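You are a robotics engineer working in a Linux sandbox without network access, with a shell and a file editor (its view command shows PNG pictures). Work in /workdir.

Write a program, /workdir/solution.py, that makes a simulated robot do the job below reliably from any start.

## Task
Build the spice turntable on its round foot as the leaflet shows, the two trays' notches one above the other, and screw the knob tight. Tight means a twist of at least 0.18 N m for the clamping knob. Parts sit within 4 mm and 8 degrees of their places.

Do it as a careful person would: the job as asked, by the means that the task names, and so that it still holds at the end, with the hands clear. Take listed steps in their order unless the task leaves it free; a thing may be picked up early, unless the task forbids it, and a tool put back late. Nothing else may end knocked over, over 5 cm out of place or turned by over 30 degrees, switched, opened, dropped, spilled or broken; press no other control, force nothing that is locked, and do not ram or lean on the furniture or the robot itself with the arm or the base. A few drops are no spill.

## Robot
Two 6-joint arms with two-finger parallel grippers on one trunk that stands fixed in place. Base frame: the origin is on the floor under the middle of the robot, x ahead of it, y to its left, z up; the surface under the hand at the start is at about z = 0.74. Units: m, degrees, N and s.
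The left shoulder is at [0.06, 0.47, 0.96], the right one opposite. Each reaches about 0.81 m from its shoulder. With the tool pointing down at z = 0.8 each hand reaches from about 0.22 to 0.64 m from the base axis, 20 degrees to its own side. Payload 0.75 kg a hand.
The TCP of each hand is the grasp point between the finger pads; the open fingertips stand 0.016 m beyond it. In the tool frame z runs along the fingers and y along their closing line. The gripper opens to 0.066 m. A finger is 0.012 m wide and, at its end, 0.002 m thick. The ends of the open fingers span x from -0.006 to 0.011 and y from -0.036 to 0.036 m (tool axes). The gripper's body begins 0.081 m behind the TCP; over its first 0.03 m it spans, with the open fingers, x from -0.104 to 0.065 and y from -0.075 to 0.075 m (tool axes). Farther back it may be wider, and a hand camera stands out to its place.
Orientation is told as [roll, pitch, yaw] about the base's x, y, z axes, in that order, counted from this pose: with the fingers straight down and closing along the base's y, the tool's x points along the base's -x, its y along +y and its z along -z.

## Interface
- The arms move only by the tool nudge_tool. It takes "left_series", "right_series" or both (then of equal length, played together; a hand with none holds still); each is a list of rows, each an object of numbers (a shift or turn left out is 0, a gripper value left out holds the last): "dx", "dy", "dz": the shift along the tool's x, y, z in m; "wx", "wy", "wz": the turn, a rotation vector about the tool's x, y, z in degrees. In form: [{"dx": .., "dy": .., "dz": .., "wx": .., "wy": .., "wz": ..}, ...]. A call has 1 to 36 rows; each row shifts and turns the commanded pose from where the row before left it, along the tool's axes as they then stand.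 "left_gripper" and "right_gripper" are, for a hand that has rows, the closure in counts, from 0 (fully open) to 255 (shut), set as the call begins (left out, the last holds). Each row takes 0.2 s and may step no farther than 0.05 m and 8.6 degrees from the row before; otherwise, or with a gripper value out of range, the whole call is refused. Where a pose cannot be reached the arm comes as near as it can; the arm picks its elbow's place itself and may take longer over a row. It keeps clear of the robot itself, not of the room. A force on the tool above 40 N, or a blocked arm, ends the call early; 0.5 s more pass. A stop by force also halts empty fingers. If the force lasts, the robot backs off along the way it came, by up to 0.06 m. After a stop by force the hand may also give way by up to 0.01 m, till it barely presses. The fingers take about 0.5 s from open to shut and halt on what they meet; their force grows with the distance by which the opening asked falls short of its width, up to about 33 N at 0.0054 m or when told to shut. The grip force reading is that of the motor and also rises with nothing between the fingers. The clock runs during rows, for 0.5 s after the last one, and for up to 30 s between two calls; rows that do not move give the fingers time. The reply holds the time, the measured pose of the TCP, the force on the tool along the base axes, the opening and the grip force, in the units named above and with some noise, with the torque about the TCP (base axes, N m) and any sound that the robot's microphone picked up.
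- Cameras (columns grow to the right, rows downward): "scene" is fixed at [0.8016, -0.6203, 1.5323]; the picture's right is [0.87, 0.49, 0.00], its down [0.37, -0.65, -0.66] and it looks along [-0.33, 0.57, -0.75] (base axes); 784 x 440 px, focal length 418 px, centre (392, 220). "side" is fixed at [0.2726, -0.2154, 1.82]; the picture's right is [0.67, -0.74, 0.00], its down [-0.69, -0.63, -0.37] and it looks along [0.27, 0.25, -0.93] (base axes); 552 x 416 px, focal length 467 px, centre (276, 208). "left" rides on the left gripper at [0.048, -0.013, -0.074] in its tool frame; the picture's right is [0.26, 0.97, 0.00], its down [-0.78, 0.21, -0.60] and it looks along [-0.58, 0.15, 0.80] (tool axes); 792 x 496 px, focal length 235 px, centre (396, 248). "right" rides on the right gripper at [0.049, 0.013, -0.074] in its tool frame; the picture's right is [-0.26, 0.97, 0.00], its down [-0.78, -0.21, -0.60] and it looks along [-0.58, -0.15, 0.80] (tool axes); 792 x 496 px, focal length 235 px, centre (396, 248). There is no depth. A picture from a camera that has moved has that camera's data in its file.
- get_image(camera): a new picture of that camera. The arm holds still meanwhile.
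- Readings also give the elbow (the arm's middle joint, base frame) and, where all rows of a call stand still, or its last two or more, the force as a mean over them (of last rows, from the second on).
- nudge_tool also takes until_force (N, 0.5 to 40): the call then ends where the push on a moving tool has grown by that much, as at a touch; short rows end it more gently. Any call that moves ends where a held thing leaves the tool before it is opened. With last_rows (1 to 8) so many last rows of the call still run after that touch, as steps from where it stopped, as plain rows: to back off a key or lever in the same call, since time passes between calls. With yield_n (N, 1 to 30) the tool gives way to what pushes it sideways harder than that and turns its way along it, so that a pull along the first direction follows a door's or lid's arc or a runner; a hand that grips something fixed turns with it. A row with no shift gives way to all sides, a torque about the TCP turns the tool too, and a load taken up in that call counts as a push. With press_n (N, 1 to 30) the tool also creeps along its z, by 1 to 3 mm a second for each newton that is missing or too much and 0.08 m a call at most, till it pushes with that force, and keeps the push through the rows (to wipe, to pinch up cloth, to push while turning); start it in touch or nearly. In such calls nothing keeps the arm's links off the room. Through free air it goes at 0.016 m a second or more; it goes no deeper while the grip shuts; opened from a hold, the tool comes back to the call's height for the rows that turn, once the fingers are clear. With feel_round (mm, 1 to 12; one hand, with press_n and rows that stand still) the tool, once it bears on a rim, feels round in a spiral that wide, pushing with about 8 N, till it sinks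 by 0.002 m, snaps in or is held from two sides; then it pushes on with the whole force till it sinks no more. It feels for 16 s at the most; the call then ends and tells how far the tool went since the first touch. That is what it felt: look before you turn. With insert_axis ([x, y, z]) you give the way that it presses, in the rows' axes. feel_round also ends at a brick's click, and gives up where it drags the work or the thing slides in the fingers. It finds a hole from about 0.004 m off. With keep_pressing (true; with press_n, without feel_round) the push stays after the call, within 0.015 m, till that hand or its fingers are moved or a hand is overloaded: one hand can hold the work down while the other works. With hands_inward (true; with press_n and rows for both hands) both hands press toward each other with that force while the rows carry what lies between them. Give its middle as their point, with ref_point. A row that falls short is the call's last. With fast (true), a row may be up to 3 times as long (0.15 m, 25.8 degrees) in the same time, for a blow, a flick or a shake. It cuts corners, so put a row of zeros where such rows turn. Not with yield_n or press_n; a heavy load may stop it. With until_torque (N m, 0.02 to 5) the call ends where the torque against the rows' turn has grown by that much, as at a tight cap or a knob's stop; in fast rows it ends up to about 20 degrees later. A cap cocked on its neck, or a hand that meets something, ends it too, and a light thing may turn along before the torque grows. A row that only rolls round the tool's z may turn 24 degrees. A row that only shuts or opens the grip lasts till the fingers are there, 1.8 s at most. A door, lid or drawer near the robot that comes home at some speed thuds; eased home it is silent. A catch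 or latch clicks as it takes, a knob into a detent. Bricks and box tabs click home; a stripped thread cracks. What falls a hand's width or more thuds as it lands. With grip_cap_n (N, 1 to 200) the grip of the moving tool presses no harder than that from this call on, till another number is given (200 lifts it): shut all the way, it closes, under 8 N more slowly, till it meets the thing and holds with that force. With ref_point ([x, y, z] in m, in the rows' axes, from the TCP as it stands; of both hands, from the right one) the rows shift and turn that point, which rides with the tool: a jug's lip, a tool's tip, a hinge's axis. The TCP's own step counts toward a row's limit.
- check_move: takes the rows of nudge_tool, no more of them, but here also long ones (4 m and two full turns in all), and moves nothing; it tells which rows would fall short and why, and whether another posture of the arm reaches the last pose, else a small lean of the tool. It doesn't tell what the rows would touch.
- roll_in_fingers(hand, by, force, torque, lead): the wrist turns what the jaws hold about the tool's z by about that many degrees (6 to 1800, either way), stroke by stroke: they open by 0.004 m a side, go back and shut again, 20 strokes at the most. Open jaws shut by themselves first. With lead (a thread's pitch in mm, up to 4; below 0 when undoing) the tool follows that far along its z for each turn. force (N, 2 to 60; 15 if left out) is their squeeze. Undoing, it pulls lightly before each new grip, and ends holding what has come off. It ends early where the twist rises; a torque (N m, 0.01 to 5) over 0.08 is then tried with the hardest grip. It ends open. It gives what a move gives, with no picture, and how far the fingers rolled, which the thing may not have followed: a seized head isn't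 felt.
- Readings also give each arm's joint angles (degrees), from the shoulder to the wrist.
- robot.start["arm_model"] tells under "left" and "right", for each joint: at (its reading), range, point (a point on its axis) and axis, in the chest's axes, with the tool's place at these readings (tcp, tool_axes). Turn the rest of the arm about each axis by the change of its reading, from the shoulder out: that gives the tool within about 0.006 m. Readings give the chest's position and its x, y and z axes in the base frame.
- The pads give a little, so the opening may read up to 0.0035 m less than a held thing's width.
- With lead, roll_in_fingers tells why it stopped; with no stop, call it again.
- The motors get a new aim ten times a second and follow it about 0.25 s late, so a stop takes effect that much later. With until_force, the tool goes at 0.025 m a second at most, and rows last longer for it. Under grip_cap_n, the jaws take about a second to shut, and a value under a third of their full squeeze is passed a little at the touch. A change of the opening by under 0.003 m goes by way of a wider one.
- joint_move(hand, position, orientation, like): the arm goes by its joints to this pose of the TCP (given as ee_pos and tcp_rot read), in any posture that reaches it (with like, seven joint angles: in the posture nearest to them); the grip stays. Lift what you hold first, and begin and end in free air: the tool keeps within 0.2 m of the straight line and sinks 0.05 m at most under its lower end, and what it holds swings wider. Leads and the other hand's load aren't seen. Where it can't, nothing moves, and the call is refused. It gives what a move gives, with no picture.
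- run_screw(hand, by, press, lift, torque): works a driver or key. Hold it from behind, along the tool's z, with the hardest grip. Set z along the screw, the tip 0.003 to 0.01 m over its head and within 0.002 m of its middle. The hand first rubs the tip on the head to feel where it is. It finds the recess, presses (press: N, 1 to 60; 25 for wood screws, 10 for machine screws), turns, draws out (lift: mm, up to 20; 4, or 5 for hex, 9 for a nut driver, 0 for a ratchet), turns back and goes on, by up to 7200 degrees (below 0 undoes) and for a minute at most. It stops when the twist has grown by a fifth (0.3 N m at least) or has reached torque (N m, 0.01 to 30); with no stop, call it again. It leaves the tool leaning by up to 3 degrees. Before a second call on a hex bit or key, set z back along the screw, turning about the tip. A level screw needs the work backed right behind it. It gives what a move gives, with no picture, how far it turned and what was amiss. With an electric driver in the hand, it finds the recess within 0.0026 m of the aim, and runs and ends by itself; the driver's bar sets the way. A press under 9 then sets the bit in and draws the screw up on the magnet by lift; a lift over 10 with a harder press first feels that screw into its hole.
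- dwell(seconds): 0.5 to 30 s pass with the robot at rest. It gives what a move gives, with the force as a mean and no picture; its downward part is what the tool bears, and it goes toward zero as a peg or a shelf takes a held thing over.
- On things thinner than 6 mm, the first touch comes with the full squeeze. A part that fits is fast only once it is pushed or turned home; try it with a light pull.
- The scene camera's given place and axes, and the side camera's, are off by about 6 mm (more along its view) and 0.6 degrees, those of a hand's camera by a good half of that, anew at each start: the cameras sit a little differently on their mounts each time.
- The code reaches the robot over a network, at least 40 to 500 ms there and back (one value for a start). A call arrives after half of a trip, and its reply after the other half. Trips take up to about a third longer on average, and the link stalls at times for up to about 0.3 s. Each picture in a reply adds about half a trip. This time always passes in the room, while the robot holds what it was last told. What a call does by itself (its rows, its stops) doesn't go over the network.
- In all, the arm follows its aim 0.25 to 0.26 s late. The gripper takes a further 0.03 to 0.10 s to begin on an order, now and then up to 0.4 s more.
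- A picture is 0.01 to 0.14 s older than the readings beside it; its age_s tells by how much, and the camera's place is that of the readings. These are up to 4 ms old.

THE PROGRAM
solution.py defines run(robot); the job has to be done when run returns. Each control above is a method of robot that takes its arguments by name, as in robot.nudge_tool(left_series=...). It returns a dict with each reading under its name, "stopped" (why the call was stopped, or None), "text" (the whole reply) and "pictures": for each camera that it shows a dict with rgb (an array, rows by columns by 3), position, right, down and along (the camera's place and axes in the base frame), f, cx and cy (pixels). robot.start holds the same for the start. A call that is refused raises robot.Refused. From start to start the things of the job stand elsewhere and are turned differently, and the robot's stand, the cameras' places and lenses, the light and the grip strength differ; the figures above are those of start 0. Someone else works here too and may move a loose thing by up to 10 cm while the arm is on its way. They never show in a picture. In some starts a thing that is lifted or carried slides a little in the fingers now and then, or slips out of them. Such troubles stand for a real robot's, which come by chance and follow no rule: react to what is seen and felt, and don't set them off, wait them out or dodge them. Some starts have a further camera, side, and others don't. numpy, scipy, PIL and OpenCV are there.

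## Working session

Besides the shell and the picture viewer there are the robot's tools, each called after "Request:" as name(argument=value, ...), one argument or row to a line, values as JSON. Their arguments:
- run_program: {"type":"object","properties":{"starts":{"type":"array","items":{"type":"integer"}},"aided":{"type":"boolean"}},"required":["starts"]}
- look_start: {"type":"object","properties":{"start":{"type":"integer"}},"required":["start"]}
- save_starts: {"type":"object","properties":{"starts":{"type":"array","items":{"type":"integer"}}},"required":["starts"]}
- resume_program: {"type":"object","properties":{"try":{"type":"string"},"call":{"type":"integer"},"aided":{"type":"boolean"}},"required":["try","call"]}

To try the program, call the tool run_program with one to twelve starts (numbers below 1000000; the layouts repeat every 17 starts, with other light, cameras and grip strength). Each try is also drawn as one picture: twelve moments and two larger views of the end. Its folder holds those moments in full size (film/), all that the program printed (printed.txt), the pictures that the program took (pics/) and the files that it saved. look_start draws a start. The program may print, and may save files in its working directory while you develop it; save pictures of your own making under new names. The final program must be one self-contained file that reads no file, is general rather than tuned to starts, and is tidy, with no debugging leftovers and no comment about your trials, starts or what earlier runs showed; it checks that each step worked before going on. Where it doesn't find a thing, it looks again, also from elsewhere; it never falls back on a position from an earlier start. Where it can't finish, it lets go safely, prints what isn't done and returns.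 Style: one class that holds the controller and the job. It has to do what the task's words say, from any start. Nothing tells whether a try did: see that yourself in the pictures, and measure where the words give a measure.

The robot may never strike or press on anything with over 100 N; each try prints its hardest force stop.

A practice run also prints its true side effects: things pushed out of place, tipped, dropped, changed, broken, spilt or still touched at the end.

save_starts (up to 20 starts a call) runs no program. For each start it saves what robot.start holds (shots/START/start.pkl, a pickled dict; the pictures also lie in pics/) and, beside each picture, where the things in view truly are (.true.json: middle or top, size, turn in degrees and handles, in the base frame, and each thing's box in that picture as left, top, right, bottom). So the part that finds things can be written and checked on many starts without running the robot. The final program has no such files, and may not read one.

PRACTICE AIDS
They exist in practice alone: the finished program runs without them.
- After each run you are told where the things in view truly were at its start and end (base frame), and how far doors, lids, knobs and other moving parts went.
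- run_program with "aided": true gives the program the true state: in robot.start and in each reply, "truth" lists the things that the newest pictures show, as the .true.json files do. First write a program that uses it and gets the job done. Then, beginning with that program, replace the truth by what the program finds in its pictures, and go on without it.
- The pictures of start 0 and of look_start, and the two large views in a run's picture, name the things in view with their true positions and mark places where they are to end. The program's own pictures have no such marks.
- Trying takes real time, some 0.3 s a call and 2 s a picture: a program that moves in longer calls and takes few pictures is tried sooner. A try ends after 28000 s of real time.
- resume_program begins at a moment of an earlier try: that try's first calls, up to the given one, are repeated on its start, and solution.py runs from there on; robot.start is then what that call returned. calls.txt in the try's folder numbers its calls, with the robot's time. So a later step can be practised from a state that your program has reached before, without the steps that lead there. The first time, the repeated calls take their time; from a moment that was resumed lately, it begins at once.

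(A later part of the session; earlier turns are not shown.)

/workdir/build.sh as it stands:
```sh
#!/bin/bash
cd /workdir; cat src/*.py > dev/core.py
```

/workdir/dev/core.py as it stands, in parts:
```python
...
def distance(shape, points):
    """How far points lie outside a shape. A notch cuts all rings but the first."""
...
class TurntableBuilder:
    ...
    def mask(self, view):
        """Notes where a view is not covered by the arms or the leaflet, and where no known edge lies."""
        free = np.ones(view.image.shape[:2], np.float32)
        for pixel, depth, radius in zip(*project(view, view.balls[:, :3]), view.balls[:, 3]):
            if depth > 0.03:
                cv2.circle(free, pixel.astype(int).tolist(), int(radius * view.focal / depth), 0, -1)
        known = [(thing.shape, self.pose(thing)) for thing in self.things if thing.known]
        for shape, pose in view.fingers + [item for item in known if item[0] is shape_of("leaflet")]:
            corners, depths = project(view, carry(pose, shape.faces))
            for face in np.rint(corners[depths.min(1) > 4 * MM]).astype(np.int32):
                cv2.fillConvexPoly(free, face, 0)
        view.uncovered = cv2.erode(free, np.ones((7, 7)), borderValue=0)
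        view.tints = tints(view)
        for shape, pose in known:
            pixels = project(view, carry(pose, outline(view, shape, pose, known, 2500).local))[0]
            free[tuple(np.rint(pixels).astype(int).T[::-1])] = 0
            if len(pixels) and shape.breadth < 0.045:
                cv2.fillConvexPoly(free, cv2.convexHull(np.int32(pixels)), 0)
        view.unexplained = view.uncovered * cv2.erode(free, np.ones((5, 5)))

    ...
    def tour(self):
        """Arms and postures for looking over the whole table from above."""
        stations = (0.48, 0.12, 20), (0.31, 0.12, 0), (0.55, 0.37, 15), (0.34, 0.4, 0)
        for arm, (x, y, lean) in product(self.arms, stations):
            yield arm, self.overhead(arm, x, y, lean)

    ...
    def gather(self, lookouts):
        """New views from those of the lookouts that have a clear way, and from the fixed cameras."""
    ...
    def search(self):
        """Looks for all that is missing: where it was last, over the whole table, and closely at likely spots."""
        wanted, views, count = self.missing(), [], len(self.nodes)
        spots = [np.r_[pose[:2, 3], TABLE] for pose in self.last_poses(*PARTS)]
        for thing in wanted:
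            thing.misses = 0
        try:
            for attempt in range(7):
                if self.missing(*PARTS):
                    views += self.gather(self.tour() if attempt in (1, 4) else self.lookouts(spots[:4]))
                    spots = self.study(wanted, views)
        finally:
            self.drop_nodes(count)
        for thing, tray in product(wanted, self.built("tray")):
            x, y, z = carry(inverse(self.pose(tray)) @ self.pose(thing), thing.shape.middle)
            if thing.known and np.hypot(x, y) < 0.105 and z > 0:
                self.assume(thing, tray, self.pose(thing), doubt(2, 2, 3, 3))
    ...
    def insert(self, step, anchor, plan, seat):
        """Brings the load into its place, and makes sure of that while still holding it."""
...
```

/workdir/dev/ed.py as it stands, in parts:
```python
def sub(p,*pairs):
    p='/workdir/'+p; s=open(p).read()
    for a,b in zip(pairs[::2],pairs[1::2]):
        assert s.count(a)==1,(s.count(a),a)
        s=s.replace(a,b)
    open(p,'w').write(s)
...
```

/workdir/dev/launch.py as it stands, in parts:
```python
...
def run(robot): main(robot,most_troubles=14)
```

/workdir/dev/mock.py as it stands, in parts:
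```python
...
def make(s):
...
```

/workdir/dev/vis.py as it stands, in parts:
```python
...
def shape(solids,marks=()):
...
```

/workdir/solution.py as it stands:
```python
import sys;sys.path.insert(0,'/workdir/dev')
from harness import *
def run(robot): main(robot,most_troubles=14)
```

```bash
cd /workdir; ls -d runs/046*; for s in 152 119 123 124 126 128; do echo "== $s"; ls runs/046_start$s 2>/dev/null | head -5; tail -2 runs/046_start$s/out.txt 2>/dev/null | cut -c1-200; done; free -m; ps aux --sort=-rss | head -5 | cut -c1-200; dmesg 2>/dev/null | tail -5; ./g 046 'TROUBLE|real|stroke|lean|CRASH|!!' | cut -c1-220
```

```text
runs/046_start118
runs/046_start119
runs/046_start122
runs/046_start123
runs/046_start124
runs/046_start125
runs/046_start126
runs/046_start127
runs/046_start128
runs/046_start129
runs/046_start135
runs/046_start152
== 152
calls.pkl
ck6.pkl
core_used.txt
out.txt
pics
[27 77s] move l 18 by [ 190.8 -158.3 -194.1] err [-0.6  0.   4.7] 0.1 F [-2.   0.4  0.3] w 65.9
[29 82s] move l 21 by [-45.7 -76.5  -4.6] err [-1.5  3.4 -1.6] 0.7 F [0.4 0.6 0.1] w 65.9
== 119
calls.pkl
ck6.pkl
core_used.txt
out.txt
pics
[21 38s] move r 15 by [ 238.6 -250.4   -1.3] err [-0.4  1.8 -1.8] 0.4 F [-4.2 -0.9 -1.3] w 65.9
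[23 41s] move r 11 by [-209.6  -31.8    1.8] err [ 0.1  1.5 -1.1] 0.5 F [ 2.8 -0.2  0.7] w 65.9
== 123
calls.pkl
ck6.pkl
core_used.txt
out.txt
pics
[23 39s] move r 11 by [-206.6  -33.6    1.4] err [ 1.   0.6 -1. ] 0.5 F [ 3.6 -0.4  0.7] w 65.9
[26 39s] ## study 111111111111 righ:e4 left:e5 leaf: tray:e5 tray:e5 foot:e4 divi:e4 divi:e4 divi:e6 divi:e5 pole:e4 supp:e4 supp:e4 tube:e5 bear:e4 coll:e4 knob:e5
== 124
calls.pkl
ck6.pkl
core_used.txt
out.txt
pics
[23 43s] move r 11 by [-209.4  -31.1    2.7] err [-1.1  0.2  0. ] 0.4 F [3.  0.  1.3] w 65.9
[26 43s] ## study 111111111111 righ:e1 left:e3 leaf: tray:e3 tray:e2 foot:e2 divi:e1 divi:e1 divi:e3 divi:e4 pole:e1 supp:e2 supp:e2 tube:e2 bear:e3 coll:e1 knob:e2
== 126
calls.pkl
ck6.pkl
core_used.txt
o0029.jpg
o0031.jpg
[83 143s]   fit foot 77 [79] [-1.5  0.   4.2 -2.2  0.6 -1.9]
[85 145s] move l 3 by [-4.9 26.7 22.1] err [ 1.2  2.3 -2.6] 0.7 F [ 1.3 -1.6 -1.3] w 66.0
== 128
calls.pkl
ck6.pkl
core_used.txt
out.txt
pics
[31 81s] move r 14 by [   8.1  215.1 -188.3] err [ 0.  -2.5  1.9] 0.3 F [ 0.2 -0.7  1.6] w 65.9
[33 86s] move r 21 by [ 56.3 -67.   -2. ] err [-0.8  2.9  0.6] 0.4 F [-2.7 -1.4 -0.1] w 65.9
               total        used        free      shared  buff/cache   available
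Mem:            3984         403        3102          13         736        3581
Swap:              0           0           0
USER       PID %CPU %MEM    VSZ   RSS TTY      STAT START   TIME COMMAND
root         1  0.5  0.3  67924 15020 ?        S<Ll Dec23   5:24 /process_api --firecracker-init --addr 0.0.0.0:2024 --max-ws-buffer-size 32768 --block-local-connections --log-vsock-port 5002 --contro
agent    13324  0.0  0.1   7112  4224 ?        R    02:39   0:00 ps aux --sort=-rss
agent    13326  0.0  0.0   7696  3372 ?        S    02:39   0:00 cut -c1-200
--- 046_start118
[40 106s] # take knob left cost 1.0 lean 0 drop 0.0 [0.35 0.15 0.74]
[58 142s] # take foot left cost 1.3 lean 20 drop 0.0 [0.49 0.05 0.74]
[85 193s] # take bearing left cost 1.8 lean 10 drop 0.0 [0.54 0.19 0.75]
[117 245s] # take pole right cost 3.6 lean 70 drop 0.0 [0.54 -0.41 0.76]
[147 308s] # take support left cost 1.8 lean 50 drop 0.0 [0.32 0.33 0.74]
[176 375s] # take tray left cost 2.0 lean 40 drop 0.01 [0.59 0.38 0.75]
[203 442s] # take divider right cost 0.7 lean 25 drop 0.0 [0.43 -0.28 0.75]
[243 502s] # take divider right cost 0.7 lean 25 drop 0.0 [0.43 -0.34 0.75]
[278 552s] # take tube left cost 1.1 lean 40 drop 0.0 [0.67 0.1 0.74]
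[307 602s] # take support right cost 0.3 lean 30 drop 0.0 [0.41 -0.09 0.75]
[339 653s] # take support left cost 0.2 lean 20 drop [0.3 0.03 0.91]
[357 685s] # take support left cost 0.3 lean 20 drop [0.3 0.03 0.91]
[372 711s] # take tray right cost 0.8 lean 30 drop 0.0 [0.67 -0.27 0.75]
[402 760s] # take divider left cost 0.6 lean 20 drop 0.0 [0.43 0.46 0.75]
[440 818s] # take divider left cost 0.5 lean 15 drop 0.0 [0.43 0.41 0.75]
[475 871s] # take collar right cost 1.0 lean 25 drop 0.0 [0.35 -0.2 0.74]
[506 930s] # take knob left cost 0.5 lean 5 drop 0.0 [0.28 0.23 0.74]
[558 1038s] # stroke 0.04 [0 0.05 0.06 0.02 0.03 0.07 0.05] pole[0 1 877]y-13.0t0 knob[1 1 997]y141.0t0
[573 1062s] # stroke 0.04 [0.03 0.02 0.05 0.05 0.07 0.02 0.06] pole[1 1 877]y-15.0t1 knob[2 2 996]y-160.0t1
[586 1082s] # stroke 0.05 [0.02 0.06 0.04 0.02 0.04 0.08 0.07] pole[1 1 877]y-16.0t1 knob[3 2 995]y-100.0t1
[599 1103s] # stroke 0.04 [0.03 0.07 0.06 0.04 0.05 0.03 0.05] pole[1 2 877]y-16.0t1 knob[3 3 993]y-39.0t1
[615 1128s] # stroke 0.06 [0.02 0.09 0.06 0.05 0.06 0.05 0.03] pole[1 1 877]y-15.0t1 knob[2 2 992]y21.0t1
[629 1149s] # stroke 0.05 [0.04 0.04 0.05 0.06 0.05 0.09 0.05] pole[0 1 877]y-15.0t0 knob[1 1 991]y82.0t0
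[645 1173s] # stroke 0.28 [0.04 0.09 0.08 0.04 0.18 0.19 0.26 0.29 0.32] pole[0 1 877]y-16.0t0 knob[1 1 990]y175.0t0
[652 1188s] ## lean pole[0 1 877]y-15.0t0 tray[0 1 841]y-102.0t0 tray[0 1 951]y-101.0t0 knob[0 1 990]y176.0t0
=== real 2532 cpu 212
--- 046_start119
--- 046_start122
[26 49s] # take bearing left cost 0.9 lean 15 drop 0.0 [0.39 -0.01 0.74]
[49 111s] # take collar left cost 1.6 lean 20 drop 0.0 [0.42 0.07 0.74]
 !! 60 nudge_tool stopped in row 14 (left hand): the held thing left the tool; the commanded pose is now the measured one []
[60 131s] ### TROUBLE the left arm was stopped in row 14 (left hand): the held thing left the tool; the commanded pose is now the measured one ['bring_foot', 'put_aside', 'put_aside', 'travel', 'drive
[69 145s] # take foot left cost 8.3 lean 50 drop 0.0 [0.66 0.04 0.74]
[109 224s] # take bearing left cost 1.6 lean 10 drop 0.0 [0.28 0.26 0.74]
[116 252s] ### TROUBLE the bearing is not where it was ['install', 'pick', 'take_hold', 'close_on', 'close_on']
[124 271s] # take bearing left cost 1.7 lean 10 drop 0.0 [0.26 0.21 0.74]
[149 327s] # take pole right cost 0.3 lean 40 drop 0.0 [0.6 -0.1 0.75]
[177 384s] # take support right cost 1.7 lean 50 drop 0.0 [0.47 -0.42 0.74]
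[205 448s] # take tray left cost 2.1 lean 40 drop 0.01 [0.63 0.38 0.75]
[235 531s] # take divider right cost 0.6 lean 25 drop 0.0 [0.47 -0.29 0.75]
[271 593s] # take divider right cost 0.6 lean 25 drop 0.0 [0.47 -0.35 0.75]
[309 656s] # take tube left cost 0.3 lean 30 drop 0.0 [0.46 0.17 0.74]
[340 712s] # take support left cost 0.3 lean 30 drop 0.0 [0.61 0.2 0.75]
[369 764s] # take tray right cost 0.9 lean 30 drop 0.0 [0.67 -0.32 0.75]
[397 819s] # take tray right cost 0.3 lean 20 drop [0.3 -0.04 0.94]
[412 846s] # take divider left cost 0.5 lean 20 drop 0.0 [0.47 0.47 0.75]
[449 911s] # take divider left cost 1.2 lean 25 drop 0.0 [0.46 0.42 0.75]
[494 984s] # take collar left cost 1.2 lean 20 drop 0.0 [0.42 0.16 0.74]
[524 1045s] # take knob right cost 0.5 lean 5 drop 0.0 [0.38 -0.32 0.74]
 !! 537 nudge_tool stopped in row 12 (right hand): the held thing left the tool; the commanded pose is now the measured one ['heard: thud']
[537 1076s] ### TROUBLE the right arm was stopped in row 12 (right hand): the held thing left the tool; the commanded pose is now the measured one ['install', 'insert', 'start_thread', 'bring_over', '
[546 1092s] # take knob right cost -1.0 lean -5 drop [0.33 -0.25 0.76]
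[562 1138s] # take knob left cost -1.0 lean 0 drop [0.45 -0.05 1.01]
[594 1204s] # take knob left cost 1.1 lean 10 drop 0.0 [0.28 0.26 0.74]
[649 1315s] # stroke 0.07 [0.03 0.07 0.08 0.05 0.07 0.1 0.09] pole[-1 -1 877]y154.0t0 knob[-1 -1 997]y105.0t0
[663 1340s] # stroke 0.02 [0.06 0.07 0.07 0.07 0.07 0.06 0.08] pole[-1 0 877]y152.0t1 knob[-3 0 996]y163.0t1
[677 1365s] # stroke 0.07 [0.03 0.1 0.06 0.03 0.03 0.03 0.06] pole[-1 0 877]y152.0t0 knob[-2 0 995]y-136.0t0
[690 1388s] # stroke 0.05 [0.03 0.07 0.08 0.05 0.06 0.04 0.07] pole[-1 0 877]y152.0t0 knob[-2 -1 994]y-76.0t0
[705 1413s] # stroke 0.05 [0.04 0.06 0.07 0.09 0.09 0.09 0.07] pole[-1 0 877]y152.0t0 knob[-1 0 992]y-16.0t0
[719 1459s] # stroke 0.05 [0.01 0.07 0.07 0.07 0.06 0.08 0.05] pole[-1 0 877]y151.0t1 knob[-3 -1 991]y43.0t1
[733 1483s] # stroke 0.08 [0.02 0.05 0.05 0.1 0.06 0.06 0.11] pole[-1 0 877]y151.0t0 knob[-2 0 990]y103.0t0
[744 1502s] # stroke 0.29 [0.04 0.19 0.25 0.33] pole[-1 0 877]y151.0t0 knob[-2 -1 990]y21.0t0
[751 1516s] ## lean pole[-1 0 877]y152.0t0 tray[-1 0 841]y62.0t0 tray[-1 0 951]y66.0t0 knob[-1 0 990]y21.0t0
=== real 2845 cpu 190
--- 046_start123
--- 046_start124
--- 046_start125
[54 174s] # take foot left cost 1.2 lean 20 drop 0.0 [0.44 0.05 0.74]
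[79 245s] # take bearing left cost 1.5 lean 10 drop 0.0 [0.48 0.22 0.75]
[112 295s] # take pole right cost 0.1 lean 35 drop 0.0 [0.54 -0.14 0.75]
[147 347s] # take support right cost 2.5 lean 35 drop 0.04 [0.59 -0.03 0.74]
[176 393s] # take tray left cost 2.5 lean 30 drop 0.02 [0.65 0.45 0.75]
[207 458s] # take divider right cost 0.6 lean 25 drop 0.0 [0.48 -0.34 0.75]
[251 513s] # take divider right cost 0.5 lean 25 drop 0.0 [0.48 -0.28 0.75]
[285 554s] # take tube left cost 0.4 lean 30 drop 0.0 [0.66 0.22 0.75]
[318 602s] # take support left cost 0.8 lean 35 drop 0.0 [0.67 0.13 0.74]
[349 646s] # take tray right cost 1.6 lean 35 drop 0.0 [0.72 -0.31 0.75]
[365 667s] ### TROUBLE the tray is not seen in the hand ['install', 'pick']
 !! 366 nudge_tool stopped in row 1 (right hand): the held thing left the tool; the commanded pose is now the measured one []
[366 670s] ### TROUBLE the right arm was stopped in row 1 (right hand): the held thing left the tool; the commanded pose is now the measured one ['recover', 'relax', 'drive', 'drive', 'play', 'play', 
[375 681s] # take tray right cost 2.2 lean 40 drop 0.0 [0.72 -0.31 0.75]
[403 722s] # take tray right cost 0.3 lean 20 drop [0.32 -0.02 0.94]
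[420 746s] # take divider left cost 0.5 lean 20 drop 0.0 [0.43 0.4 0.75]
[458 801s] # take divider left cost 1.3 lean 25 drop 0.0 [0.43 0.44 0.75]
[476 833s] ### TROUBLE the left arm does not reach ['install', 'insert', 'slot_in', 'bring_over', 'bring_over', 'line_up', 'line_up', 'settle', 'glide', 'check_reach']
[480 839s] # take tray right cost 0.7 lean 20 drop [0.32 -0.02 0.94]
[526 903s] # take collar right cost 0.9 lean 25 drop 0.0 [0.39 -0.31 0.74]
[559 953s] # take collar right cost 0.3 lean 20 drop [0.32 -0.03 0.96]
[574 980s] # take collar right cost 0.3 lean 20 drop [0.32 -0.02 0.96]
[591 1008s] # take knob right cost 1.7 lean 20 drop 0.0 [0.61 -0.12 0.75]
[646 1104s] # stroke 0.03 [0.05 0.05 0.04 0.08 0.07 0.06 0.06] pole[0 -1 877]y18.0t0 knob[0 -1 997]y-98.0t0
[659 1122s] # stroke 0.02 [0.04 0.05 0.02 0.05 0.06 0.04 0.05] pole[0 -1 877]y16.0t0 knob[0 -2 996]y-38.0t0
[673 1142s] # stroke 0.03 [0.06 0.09 0.05 0.04 0.05 0.06 0.05] pole[0 -1 877]y16.0t0 knob[0 -1 994]y23.0t0
[687 1161s] # stroke 0.06 [0.02 0.06 0.03 0.06 0.09 0.06 0.07] pole[0 0 877]y16.0t0 knob[0 -1 993]y83.0t0
[700 1202s] # stroke 0.03 [0.02 0.03 0.06 0.04 0.04 0.04 0.03] pole[0 0 877]y16.0t0 knob[0 0 992]y143.0t0
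[716 1224s] # stroke 0.03 [0.05 0.06 0.08 0.04 0.07 0.03 0.08] pole[0 -1 877]y15.0t0 knob[-1 -2 991]y-157.0t0
[734 1247s] # stroke 0.26 [0.04 0.03 0.06 0.02 0.12 0.17 0.17 0.24 0.21 0.27 0.3] pole[-1 -1 877]y14.0t0 knob[-1 -2 990]y-97.0t1
[742 1258s] # stroke 0.28 [0.01 0.31] pole[0 -1 877]y14.0t0 knob[0 -1 990]y-110.0t0
[749 1272s] ## lean pole[0 0 877]y15.0t0 tray[0 0 841]y108.0t0 tray[0 0 951]y108.0t0 knob[0 0 990]y-110.0t0
=== real 2851 cpu 297
--- 046_start126
[26 40s] # take knob left cost 1.2 lean -10 drop 0.0 [0.44 0.01 0.74]
[47 93s] # take foot left cost 7.5 lean 50 drop 0.0 [0.66 0.06 0.74]
--- 046_start127
[36 65s] # take foot left cost 1.1 lean 20 drop 0.0 [0.4 0.03 0.75]
[59 137s] # take bearing left cost 1.5 lean 10 drop 0.0 [0.43 0.18 0.75]
[87 186s] # take pole left cost 0.5 lean 40 drop 0.0 [0.62 0.05 0.74]
[118 237s] # take support right cost 1.4 lean 50 drop 0.0 [0.53 -0.14 0.75]
[150 294s] # take tray right cost 2.4 lean 40 drop 0.01 [0.69 -0.34 0.75]
[182 363s] # take divider left cost 0.6 lean 25 drop 0.0 [0.48 0.35 0.75]
[229 427s] # take divider left cost 0.8 lean 25 drop 0.0 [0.48 0.41 0.75]
[276 490s] # take tube left cost 0.3 lean 30 drop 0.0 [0.5 0.2 0.75]
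[309 543s] # take support left cost 0.2 lean 30 drop 0.0 [0.38 0.28 0.74]
[338 591s] # take support right cost 0.2 lean 20 drop [0.31 -0.03 0.91]
[357 620s] # take tray left cost 0.8 lean 30 drop 0.0 [0.65 0.33 0.75]
[390 671s] # take divider right cost 0.4 lean 20 drop 0.0 [0.48 -0.34 0.75]
[433 733s] # take divider right cost 0.6 lean 15 drop 0.0 [0.48 -0.39 0.75]
[469 788s] # take collar right cost 1.9 lean 35 drop 0.0 [0.65 -0.14 0.75]
[499 838s] # take collar right cost 0.4 lean 20 drop [0.31 -0.03 0.96]
[513 864s] # take collar right cost 0.4 lean 20 drop [0.31 -0.04 0.96]
[529 891s] # take knob right cost 0.7 lean -10 drop 0.0 [0.39 -0.16 0.74]
[592 1008s] # stroke 0.03 [0.05 0.07 0.08 0.04 0.05 0.03 0.05] pole[0 -1 877]y106.0t0 knob[0 -1 998]y-33.0t0
[605 1029s] # stroke 0.06 [0.04 0.08 0.06 0.1 0.04 0.05 0.05] pole[0 0 877]y106.0t0 knob[0 -1 997]y27.0t0
[619 1051s] # stroke 0.04 [0.02 0.05 0.04 0.05 0.07 0.07 0.02] pole[-1 0 877]y105.0t0 knob[-1 -1 995]y88.0t0
[632 1070s] # stroke 0.05 [0.01 0.08 0.04 0.02 0.07 0.06 0.07] pole[-1 -1 877]y105.0t1 knob[-1 -2 994]y148.0t1
[646 1092s] # stroke 0.06 [0 0.09 0.06 0.06 0.08 0.05 0.02] pole[-1 -1 877]y104.0t1 knob[-2 -2 993]y-153.0t1
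[659 1112s] # stroke 0.07 [0.04 0.03 0.04 0.07 0.11 0.1 0.05] pole[-2 -2 877]y103.0t1 knob[-3 -4 992]y-93.0t1
[674 1158s] # stroke 0.06 [0.02 0.05 0.07 0.09 0.08 0.07 0.07] pole[-2 -1 877]y103.0t1 knob[-5 -3 991]y-35.0t1
[688 1179s] # stroke 0.29 [0.01 0.04 0.1 0.18 0.23 0.29 0.32] pole[-1 -1 877]y102.0t1 knob[-2 -2 990]y126.0t1
[695 1193s] ## lean pole[-1 0 877]y103.0t0 tray[-1 0 951]y107.0t0 tray[-1 0 841]y105.0t0 knob[-1 0 990]y127.0t0
=== real 2645 cpu 229
--- 046_start128
--- 046_start129
[40 96s] # take support right cost 1.0 lean 25 drop 0.0 [0.33 -0.04 0.74]
[59 143s] # take foot left cost 5.6 lean 30 drop 0.0 [0.56 0.05 0.74]
[91 204s] # take bearing left cost 1.6 lean 10 drop 0.0 [0.58 0.26 0.75]
[120 253s] # take pole right cost 0.3 lean 35 drop 0.0 [0.41 -0.05 0.74]
[150 310s] # take support left cost 1.8 lean 50 drop 0.0 [0.34 0.31 0.74]
[181 372s] # take tray left cost 2.1 lean 40 drop 0.01 [0.64 0.45 0.75]
[211 437s] # take divider right cost 0.6 lean 30 drop 0.0 [0.43 -0.29 0.75]
[248 490s] # take divider right cost 0.6 lean 30 drop 0.0 [0.43 -0.34 0.75]
[283 537s] # take tube left cost 0.6 lean 35 drop 0.0 [0.7 0.23 0.75]
[314 585s] # take support right cost 0.4 lean 30 drop 0.0 [0.28 -0.38 0.74]
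[343 635s] # take tray right cost 2.1 lean 20 drop 0.0 [0.6 -0.26 0.75]
[372 680s] # take divider left cost 0.6 lean 15 drop 0.0 [0.44 0.41 0.75]
[407 732s] # take divider left cost 0.5 lean 15 drop 0.0 [0.44 0.46 0.75]
[443 783s] # take collar right cost 1.1 lean 25 drop 0.0 [0.43 -0.24 0.75]
[450 798s] ### TROUBLE the collar is not where it was ['install', 'pick', 'take_hold', 'close_on', 'close_on']
[459 814s] # take collar right cost 1.1 lean 25 drop 0.0 [0.5 -0.25 0.75]
[488 859s] # take collar left cost 0.7 lean 15 drop [0.31 0.06 0.96]
[504 891s] # take knob right cost 1.3 lean 15 drop 0.0 [0.33 -0.27 0.74]
[561 986s] # stroke 0.07 [0 0.1 0.04 0.1 0.09 0.05 0.05] pole[1 1 877]y120.0t0 knob[1 2 997]y-7.0t0
[575 1007s] # stroke 0.06 [-0.02 0.03 0.02 0.05 0.07 0.07 0.09] pole[1 2 877]y119.0t1 knob[1 3 996]y53.0t1
[588 1027s] # stroke 0.04 [0.02 0.06 0.04 0.07 0.04 0.04 0.07] pole[1 2 877]y119.0t0 knob[1 2 995]y113.0t0
[602 1047s] # stroke 0.05 [0.05 0.07 0.1 0.06 0.06 0.06 0.05] pole[1 2 877]y119.0t0 knob[1 2 994]y174.0t0
[615 1067s] # stroke 0.05 [0.04 0.06 0.05 0.07 0.07 0.09 0.05] pole[1 0 877]y119.0t0 knob[1 1 992]y-127.0t0
[630 1088s] # stroke 0.05 [0.02 0.02 0.06 0.06 0.08 0.08 0.06] pole[1 0 877]y120.0t0 knob[1 0 991]y-67.0t0
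[643 1107s] # stroke 0.06 [0.02 0.05 0.09 0.07 0.09 0.07 0.06] pole[1 0 877]y120.0t0 knob[1 1 990]y-7.0t0
[653 1121s] # stroke 0.29 [0.01 0.19 0.28 0.32] pole[1 0 877]y119.0t0 knob[1 0 990]y-89.0t0
[660 1134s] ## lean pole[1 0 877]y120.0t0 tray[1 0 841]y-57.0t0 tray[1 0 951]y-57.0t0 knob[1 0 990]y-89.0t0
=== real 2551 cpu 209
--- 046_start135
[26 40s] # take knob left cost 1.1 lean 0 drop 0.0 [0.36 0.14 0.74]
[47 95s] # take foot left cost 1.4 lean 20 drop 0.0 [0.49 0.04 0.74]
[77 134s] # take bearing left cost 1.9 lean 10 drop 0.0 [0.54 0.18 0.75]
[83 152s] ### TROUBLE the bearing is not where it was ['install', 'pick', 'take_hold', 'close_on', 'close_on']
[91 166s] # take bearing left cost 2.2 lean 25 drop 0.0 [0.62 0.11 0.74]
[112 224s] # take bearing left cost 1.6 lean 10 drop 0.0 [0.28 0.44 0.74]
[144 279s] # take pole right cost 3.7 lean 75 drop 0.0 [0.54 -0.41 0.76]
[177 340s] # take support left cost 1.8 lean 50 drop 0.0 [0.33 0.33 0.74]
[210 408s] # take tray left cost 1.9 lean 40 drop 0.01 [0.6 0.38 0.75]
[241 475s] # take divider right cost 0.8 lean 25 drop 0.0 [0.43 -0.29 0.75]
[285 536s] # take divider right cost 0.7 lean 30 drop 0.0 [0.43 -0.34 0.75]
[323 586s] # take tube left cost 1.1 lean 40 drop 0.0 [0.67 0.09 0.74]
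[358 639s] # take support right cost 0.3 lean 30 drop 0.0 [0.41 -0.09 0.75]
[390 686s] # take support left cost 0.2 lean 20 drop [0.31 0.03 0.91]
[406 713s] # take support left cost 0.3 lean 20 drop [0.31 0.03 0.91]
[424 740s] # take tray right cost 0.8 lean 30 drop 0.0 [0.67 -0.28 0.75]
[451 781s] # take divider left cost 0.6 lean 20 drop 0.0 [0.43 0.4 0.75]
[497 839s] # take divider left cost 0.5 lean 15 drop 0.0 [0.44 0.46 0.75]
[532 888s] # take collar right cost 1.1 lean 25 drop 0.0 [0.35 -0.21 0.74]
[560 936s] # take knob left cost 0.5 lean 5 drop 0.0 [0.28 0.23 0.74]
[617 1046s] # stroke 0.05 [0.02 0.08 0.06 0.08 0.05 0.02 0.08] pole[0 0 877]y-12.0t0 knob[0 0 997]y37.0t0
[631 1066s] # stroke 0.04 [0.03 0.02 0.03 0.07 0.06 0.06 0.05] pole[0 0 877]y-14.0t0 knob[1 0 996]y98.0t0
[647 1089s] # stroke 0.06 [0.04 0.05 0.06 0.09 0.05 0.06 0.1] pole[0 0 877]y-14.0t0 knob[0 0 994]y159.0t0
[660 1107s] # stroke 0.05 [0.04 0.07 -0.01 0.03 0.07 0.05 0.09] pole[0 0 877]y-14.0t0 knob[0 0 993]y-140.0t0
[676 1130s] # stroke 0.04 [0.02 0.07 0.07 0.05 0.06 0.06 0.06] pole[0 0 877]y-15.0t0 knob[1 1 992]y-79.0t0
[692 1152s] # stroke 0.02 [0.03 0.05 0.04 0.05 0.04 0.04 0.04] pole[0 0 877]y-15.0t0 knob[1 0 991]y-17.0t0
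[709 1175s] # stroke 0.29 [0 0.05 0.08 0.06 0.13 0.18 0.19 0.24 0.3 0.32] pole[2 1 877]y-18.0t1 knob[5 2 990]y64.0t1
[716 1189s] ## lean pole[1 0 877]y-17.0t0 tray[1 0 841]y-104.0t0 tray[1 0 951]y-103.0t0 knob[2 1 990]y65.0t0
=== real 2396 cpu 191
--- 046_start152
```

```bash
cd /workdir; export OMP_NUM_THREADS=1; cat src/30_image.py; cat > dev/mem.py <<'E'
from mock import *
import resource,tracemalloc,functools,core
def rss(): return resource.getrusage(resource.RUSAGE_SELF).ru_maxrss//1024
print('import',rss())
def wrapf(o,n):
    f=getattr(o,n)
    def g(*a,**k):
        r0=rss(); r=f(*a,**k)
        if rss()>r0+8: print('\n',n,[getattr(x,'kind',x) for x in a if isinstance(x,(str,Record))and (isinstance(x,str) or hasattr(x,'kind'))],r0,'->',rss())
        return r
    setattr(o,n,g)
for n in 'plan_transfer ways_to_take sliding_costs room route plan_meeting plan_spin plan_nudge'.split(): wrapf(TurntableBuilder,n)
for n in 'grasps_of shape_of'.split(): wrapf(core,n)
b=make(int(sys.argv[1])); print('made',rss()); b.run(); print('end',rss())
E
cd dev; python3 mem.py 4 2>&1 | grep -v '^$' | tail -30
```

```text
# ---------------------------------------------------------------- edges in pictures

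def project(view, points):
    """Pixels and depths of points."""
    local = (points - view.pose[:3, 3]) @ view.pose[:3, :3]
    return local[..., :2] / np.maximum(local[..., 2:], MM) * view.focal + view.centre, local[..., 2]


def in_picture(view, pixels, depth):
    rows, columns = view.image.shape[:2]
    across, down = pixels[..., 0], pixels[..., 1]
    return (depth > 4 * MM) & (across > 3) & (across < columns - 4) & (down > 3) & (down < rows - 4)


def sample(image, pixels):
    """The image's values at an array of pixels with three axes."""
    return cv2.remap(image, pixels.astype(np.float32), None, cv2.INTER_LINEAR, borderMode=cv2.BORDER_REPLICATE)


def hidden(eye, points, blockers):
    """Which points lie behind one of the blockers (shape, pose), seen from the eye."""
    result = np.zeros(len(points), bool)
    far, rays = norm(points - eye, axis=1), unit(points - eye)
    for shape, pose in blockers:
        middle = carry(pose, shape.middle) - eye
        miss = norm(rays * np.clip(rays @ middle, 0, far)[:, None] - middle, axis=1)
        near = np.flatnonzero(~result & (miss < shape.radius))
        if len(near):
            back = inverse(pose)
            own_eye, own = carry(back, eye), carry(back, points[near])
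            front = shape.normals @ own_eye > shape.levels
            corners = shape.faces[front] - own_eye
            walls = unit(np.cross(corners, np.roll(corners, -1, 1))).astype(np.float32)
            hit = own @ shape.normals[front].T < shape.levels[front] - 0.3 * MM
            for k in range(4):
                hit &= (own - own_eye).astype(np.float32) @ walls[:, k].T <= 1e-7
            result[near] = hit.any(1)
    return result


def behind_balls(eye, points, balls):
    rays, offsets = unit(points - eye), balls[:, :3] - eye
    along = np.clip(rays @ offsets.T, 0, None)
    hit = np.sum(offsets ** 2, 1) - along ** 2 < balls[:, 3] ** 2
    return (hit & (along < norm(points - eye, axis=1)[:, None])).any(1)


def showing_edges(shape, eye):
    """The edges that can show to an eye in the shape's axes, and which of all lie on its rim."""
    facing = np.einsum("ijk,ik->ij", shape.sides, unit(eye - shape.start))
    rim = (facing[:, 0] > 0) != (facing[:, 1] > 0)
    return np.flatnonzero(rim | shape.mark | (shape.sharp & (facing.min(1) > 0.08))), rim


def outline(view, shape, pose, blockers, most=420):
    """Points spread along the visible edges of a shape, with the edges' normals in the picture."""
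    eye = view.pose[:3, 3]
    edges, rim = showing_edges(shape, carry(inverse(pose), eye))
    first = project(view, carry(pose, shape.start[edges]))
    last = project(view, carry(pose, shape.start[edges] + shape.step[edges]))
    shown = (in_picture(view, *first) | in_picture(view, *last)) & (np.minimum(first[1], last[1]) > 4 * MM)
    edges, runs = edges[shown], (last[0] - first[0])[shown]
    lengths = norm(runs, axis=1)
    gap, ends = max(2.5, lengths.sum() / most), np.cumsum(lengths)
    marks = np.arange(gap / 2, lengths.sum() - 1e-6, gap)
    which = np.searchsorted(ends, marks)
    part = 1 - (ends[which] - marks) / lengths[which]
    local = shape.start[edges[which]] + part[:, None] * shape.step[edges[which]]
    points = carry(pose, local)
    keep = in_picture(view, *project(view, points)) & ~behind_balls(eye, points, view.balls)
    keep[keep] = ~hidden(eye, points[keep], blockers)
    which = which[keep]
    return Record(local=local[keep], normal=unit(runs[which])[:, ::-1] * (1, -1), rim=rim[edges[which]], gap=gap)


def seek_edges(view, pixels, normals, spread):
    """How far along each normal the likeliest edge lies, and how clear it is (0 to 1)."""
    steps = np.arange(-int(2.5 * spread + 3), int(2.5 * spread + 3) + 1)
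    lines = pixels[:, None] + steps[:, None] * normals[:, None]
    aside = 1.2 * normals[:, None, ::-1] * (1, -1)
    left, middle, right = (sample(view.image, lines + k * aside) for k in (-1, 0, 1))
    profile = (left + middle + right) / 3
    slope = np.sqrt(np.mean((profile[:, 2:] - profile[:, :-2]) ** 2, 2))
    askew = np.sqrt(np.mean((right - left) ** 2, 2))[:, 2:-2]
    before, here, after, steps = slope[:, :-2], slope[:, 1:-1], slope[:, 2:], steps[2:-2]
    clear = here / (2.5 + 0.035 * profile[:, 2:-2].mean(2))
    peaks = (here >= before) & (here > after) & (clear > 0.7) & (askew < here)
    score = peaks * np.sqrt(np.minimum(clear, 8)) * np.exp(-0.5 * (steps / spread) ** 2)
    best = np.arange(len(pixels)), score.argmax(1)
    curve = np.minimum(before[best] - 2 * here[best] + after[best], -1e-6)
    offsets = steps[best[1]] + np.clip(0.5 * (before[best] - after[best]) / curve, -0.5, 0.5)
    return offsets, np.clip(clear[best] / 2, 0, 1) * peaks[best]


def edge_field(view, scale):
    """Where the picture, shrunk by a scale, has edges: their normals with the angle doubled."""
    if scale not in view.fields:
        image = cv2.resize(view.image, None, fx=1 / scale, fy=1 / scale, interpolation=cv2.INTER_AREA)
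        across, down = cv2.Sobel(image, -1, 1, 0) / 4, cv2.Sobel(image, -1, 0, 1) / 4
        xx, yy, xy = (across * across).mean(2), (down * down).mean(2), (across * down).mean(2)
        field = np.dstack([xx - yy, 2 * xy]) / (xx + yy + (5 + 0.07 * image.mean(2)) ** 2)[..., None]
        view.fields[scale] = cv2.GaussianBlur(field, (0, 0), 1.2)
    return view.fields[scale]


def doubled(normals):
    return np.stack([normals[..., 0] ** 2 - normals[..., 1] ** 2, 2 * normals[..., 0] * normals[..., 1]], -1)


def pixel_slopes(view, points):
    """Pixels and depths of points, and how the pixels follow a small twist of the points."""
    pixels, depth = project(view, points)
    axes = view.pose[:3, :3].T
    slopes = (view.focal * axes[:2] - (pixels - view.centre)[..., None] * axes[2]) / depth[:, None, None]
    return pixels, depth, np.concatenate([slopes, np.cross(points[:, None], slopes)], 2)


import 85
made 93
 grasps_of ['foot'] 94 -> 107
 ways_to_take ['foot'] 94 -> 107
 plan_transfer ['foot'] 93 -> 107
(-0.03, ['support', 'bearing'], 29, 0) 
 grasps_of ['support'] 107 -> 120
 ways_to_take ['support'] 107 -> 120
 plan_transfer ['support'] 107 -> 122
ASIDE:supL0.6/30 (-0.03, ['bearing'], 29, 0) ASIDE:beaR1.3/20 (-0.03, [], 29, 0) fooL3.7/35 
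 room ['bearing'] 122 -> 131
 ways_to_take ['bearing'] 122 -> 131
 plan_transfer ['bearing'] 122 -> 131
beaR1.5/10 
 grasps_of ['pole'] 131 -> 206
 ways_to_take ['pole'] 131 -> 206
 plan_transfer ['pole'] 131 -> 210
polR0.3/40 supL1.5/50 
 grasps_of ['tray'] 210 -> 304
 ways_to_take ['tray'] 210 -> 304
 plan_transfer ['tray'] 210 -> 304
traL2.2/40 divR0.6/25 divR0.6/25 tubL0.3/30 supL0.5/30 traR0.8/30 divL1.9/35 divL1.0/25 colR1.1/20 knoR0.5/5 brace ('left', np.float64(1.7)) end 304
```

```bash
cd /workdir; grep -n "^def distance" -A22 src/20_shapes.py; grep -n "uncovered\|unexplained\|\.tints" src/*.py | cut -c1-170
```

```text
207:def distance(shape, points):
208-    """How far points lie outside a shape. A notch cuts all rings but the first."""
209-    section = np.c_[np.hypot(points[:, 0], points[:, 1]), points[:, 2]]
210-    gaps = [box_distance(section, ring) for ring in shape.rings]
211-    if shape.notch:
212-        gaps[1:] = [np.maximum(gap, np.minimum(points[:, 0], -points[:, 1])) for gap in gaps[1:]]
213-    return np.min(gaps + [box_distance(points, block) for block in shape.boxes], 0)
214-
215-
216-@lru_cache(None)
217-def hand_balls(side, opening_mm):
218-    """Balls (x, y, z, radius) in the tool's axes that cover the fingers, the gripper and its cameras."""
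219-    balls = []
220-    for z, sign, outer in product((15.8, 12, 8, 3, -2, -8, -15, -22, -30, -39, -50, -62), (-1, 1), (0, 1)):
221-        back, front = np.interp(z, [-51, 15.8], [-26, -1.4]), np.interp(z, [-50, -39, 15.8], [28, 19.3, 8.4])
222-        balls += [(x, sign * (opening_mm / 2 + finger_y(z, outer)), z, 0) for x in np.linspace(back, front, 3 + outer)]
223-    balls += [(x, y, -97, 17) for x, y in product((-16, 14), np.linspace(-60, 60, 7))]
224-    balls += [(x, y, z, 16) for (x, z), y in product(((-95, -111), (-77, -120), (-55, -128)), (-10, 10))]
225-    balls += [(51, -13 * side, -79, 17), (36, -13 * side, -92, 16), (0, 0, -130, 38), (0, 0, -165, 36)]
226-    return np.array(balls) * MM
227-
228-
src/32_search.py:31:    colours = sample(view.image, pixels)[in_picture(view, pixels, depth) & (sample(view.uncovered, pixels) > 0.9)]
src/32_search.py:52:    """How well a shape, at each of the poses, meets unexplained edges to within a blur, and suits the colours."""
src/32_search.py:70:        score = np.mean(met * sample(view.unexplained, first), 1)
src/32_search.py:71:        seen = weight * sample(view.uncovered, first[:, ::3]).mean(1)
src/32_search.py:73:            inside = sample(view.tints, 0.72 * first[:, ::3] + 0.28 * pixels[shown, None])
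src/32_search.py:82:    """How many unexplained edges, in colours that suit a kind of thing, lie round each pixel."""
src/32_search.py:83:    edges = cv2.magnitude(*cv2.split(edge_field(view, 1))) * view.unexplained
src/32_search.py:84:    edges = cv2.GaussianBlur(edges * tint_match(kind, view.tints) if kind in TINTS else edges, (0, 0), 5)
src/32_search.py:101:        shown = in_picture(view, pixels, depth) * sample(view.uncovered, pixels)
src/47_find.py:23:        view.uncovered = cv2.erode(free, np.ones((7, 7)), borderValue=0)
src/47_find.py:24:        view.tints = tints(view)
src/47_find.py:30:        view.unexplained = view.uncovered * cv2.erode(free, np.ones((5, 5)))
```

```bash
cd /workdir; export OMP_NUM_THREADS=1; python3 - <<'E'
import sys; sys.path.insert(0,'dev')
from ed import sub
sub('src/20_shapes.py','''    section = np.c_[np.hypot(points[:, 0], points[:, 1]), points[:, 2]]
''','''    if len(points) > 30000:
        return np.concatenate([distance(shape, half) for half in np.array_split(points, 2)])
    section = np.c_[np.hypot(points[:, 0], points[:, 1]), points[:, 2]]
''')
sub('src/47_find.py','free = np.ones(view.image.shape[:2], np.float32)','free = np.ones(view.image.shape[:2], np.uint8)',
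'views += self.gather(self.tour()','views = views[-22:] + self.gather(self.tour()')
E
./build.sh; cd dev; python3 mem.py 4 2>&1 | tail -1;  cd ..; PAT='040*' bash dev/bench.sh; awk 'length>120' dev/core.py
```

```text
tubL0.3/30 supL0.5/30 traR0.8/30 divL1.9/35 divL1.0/25 colR1.1/20 knoR0.5/5 brace ('left', np.float64(1.7)) end 211
040 70 383 tube drop e1t90T89 4s |040 70 402 tube drop e5t102T102 5s |040 70 494 supp drop e2t180T179 4s |040 70 667 divi drop e3t90T91 3s |040 70 744 coll drop e2t180T0 2s |040 71 336 divi drop e11T0 2s |040 71 430 supp drop MISS e11T0 28s |040 76 194 divi drop e8t91T89 4s |040 76 420 divi drop e7t111T112 3s |040 76 431 divi  e8t89T90 4s |040 76 548 coll drop e9t90T90 4s |040 78 348 supp drop e8T0 2s |040 78 93 bear drop e9T0 2s |040 82 151 pole  hint 10s |040 82 340 tube drop e9t90T90 4s |040 82 362 tube drop e8t90T90 3s |040 82 419 supp  e11T0 2s |040 82 446 supp drop e9T0 2s |040 82 94 bear drop e9t20T20 4s |040 83 153 pole  e1T0 2s |
```

```bash
cd /workdir; ./build.sh; cp dev/core.py solution.py
```

```text
(no output)
```

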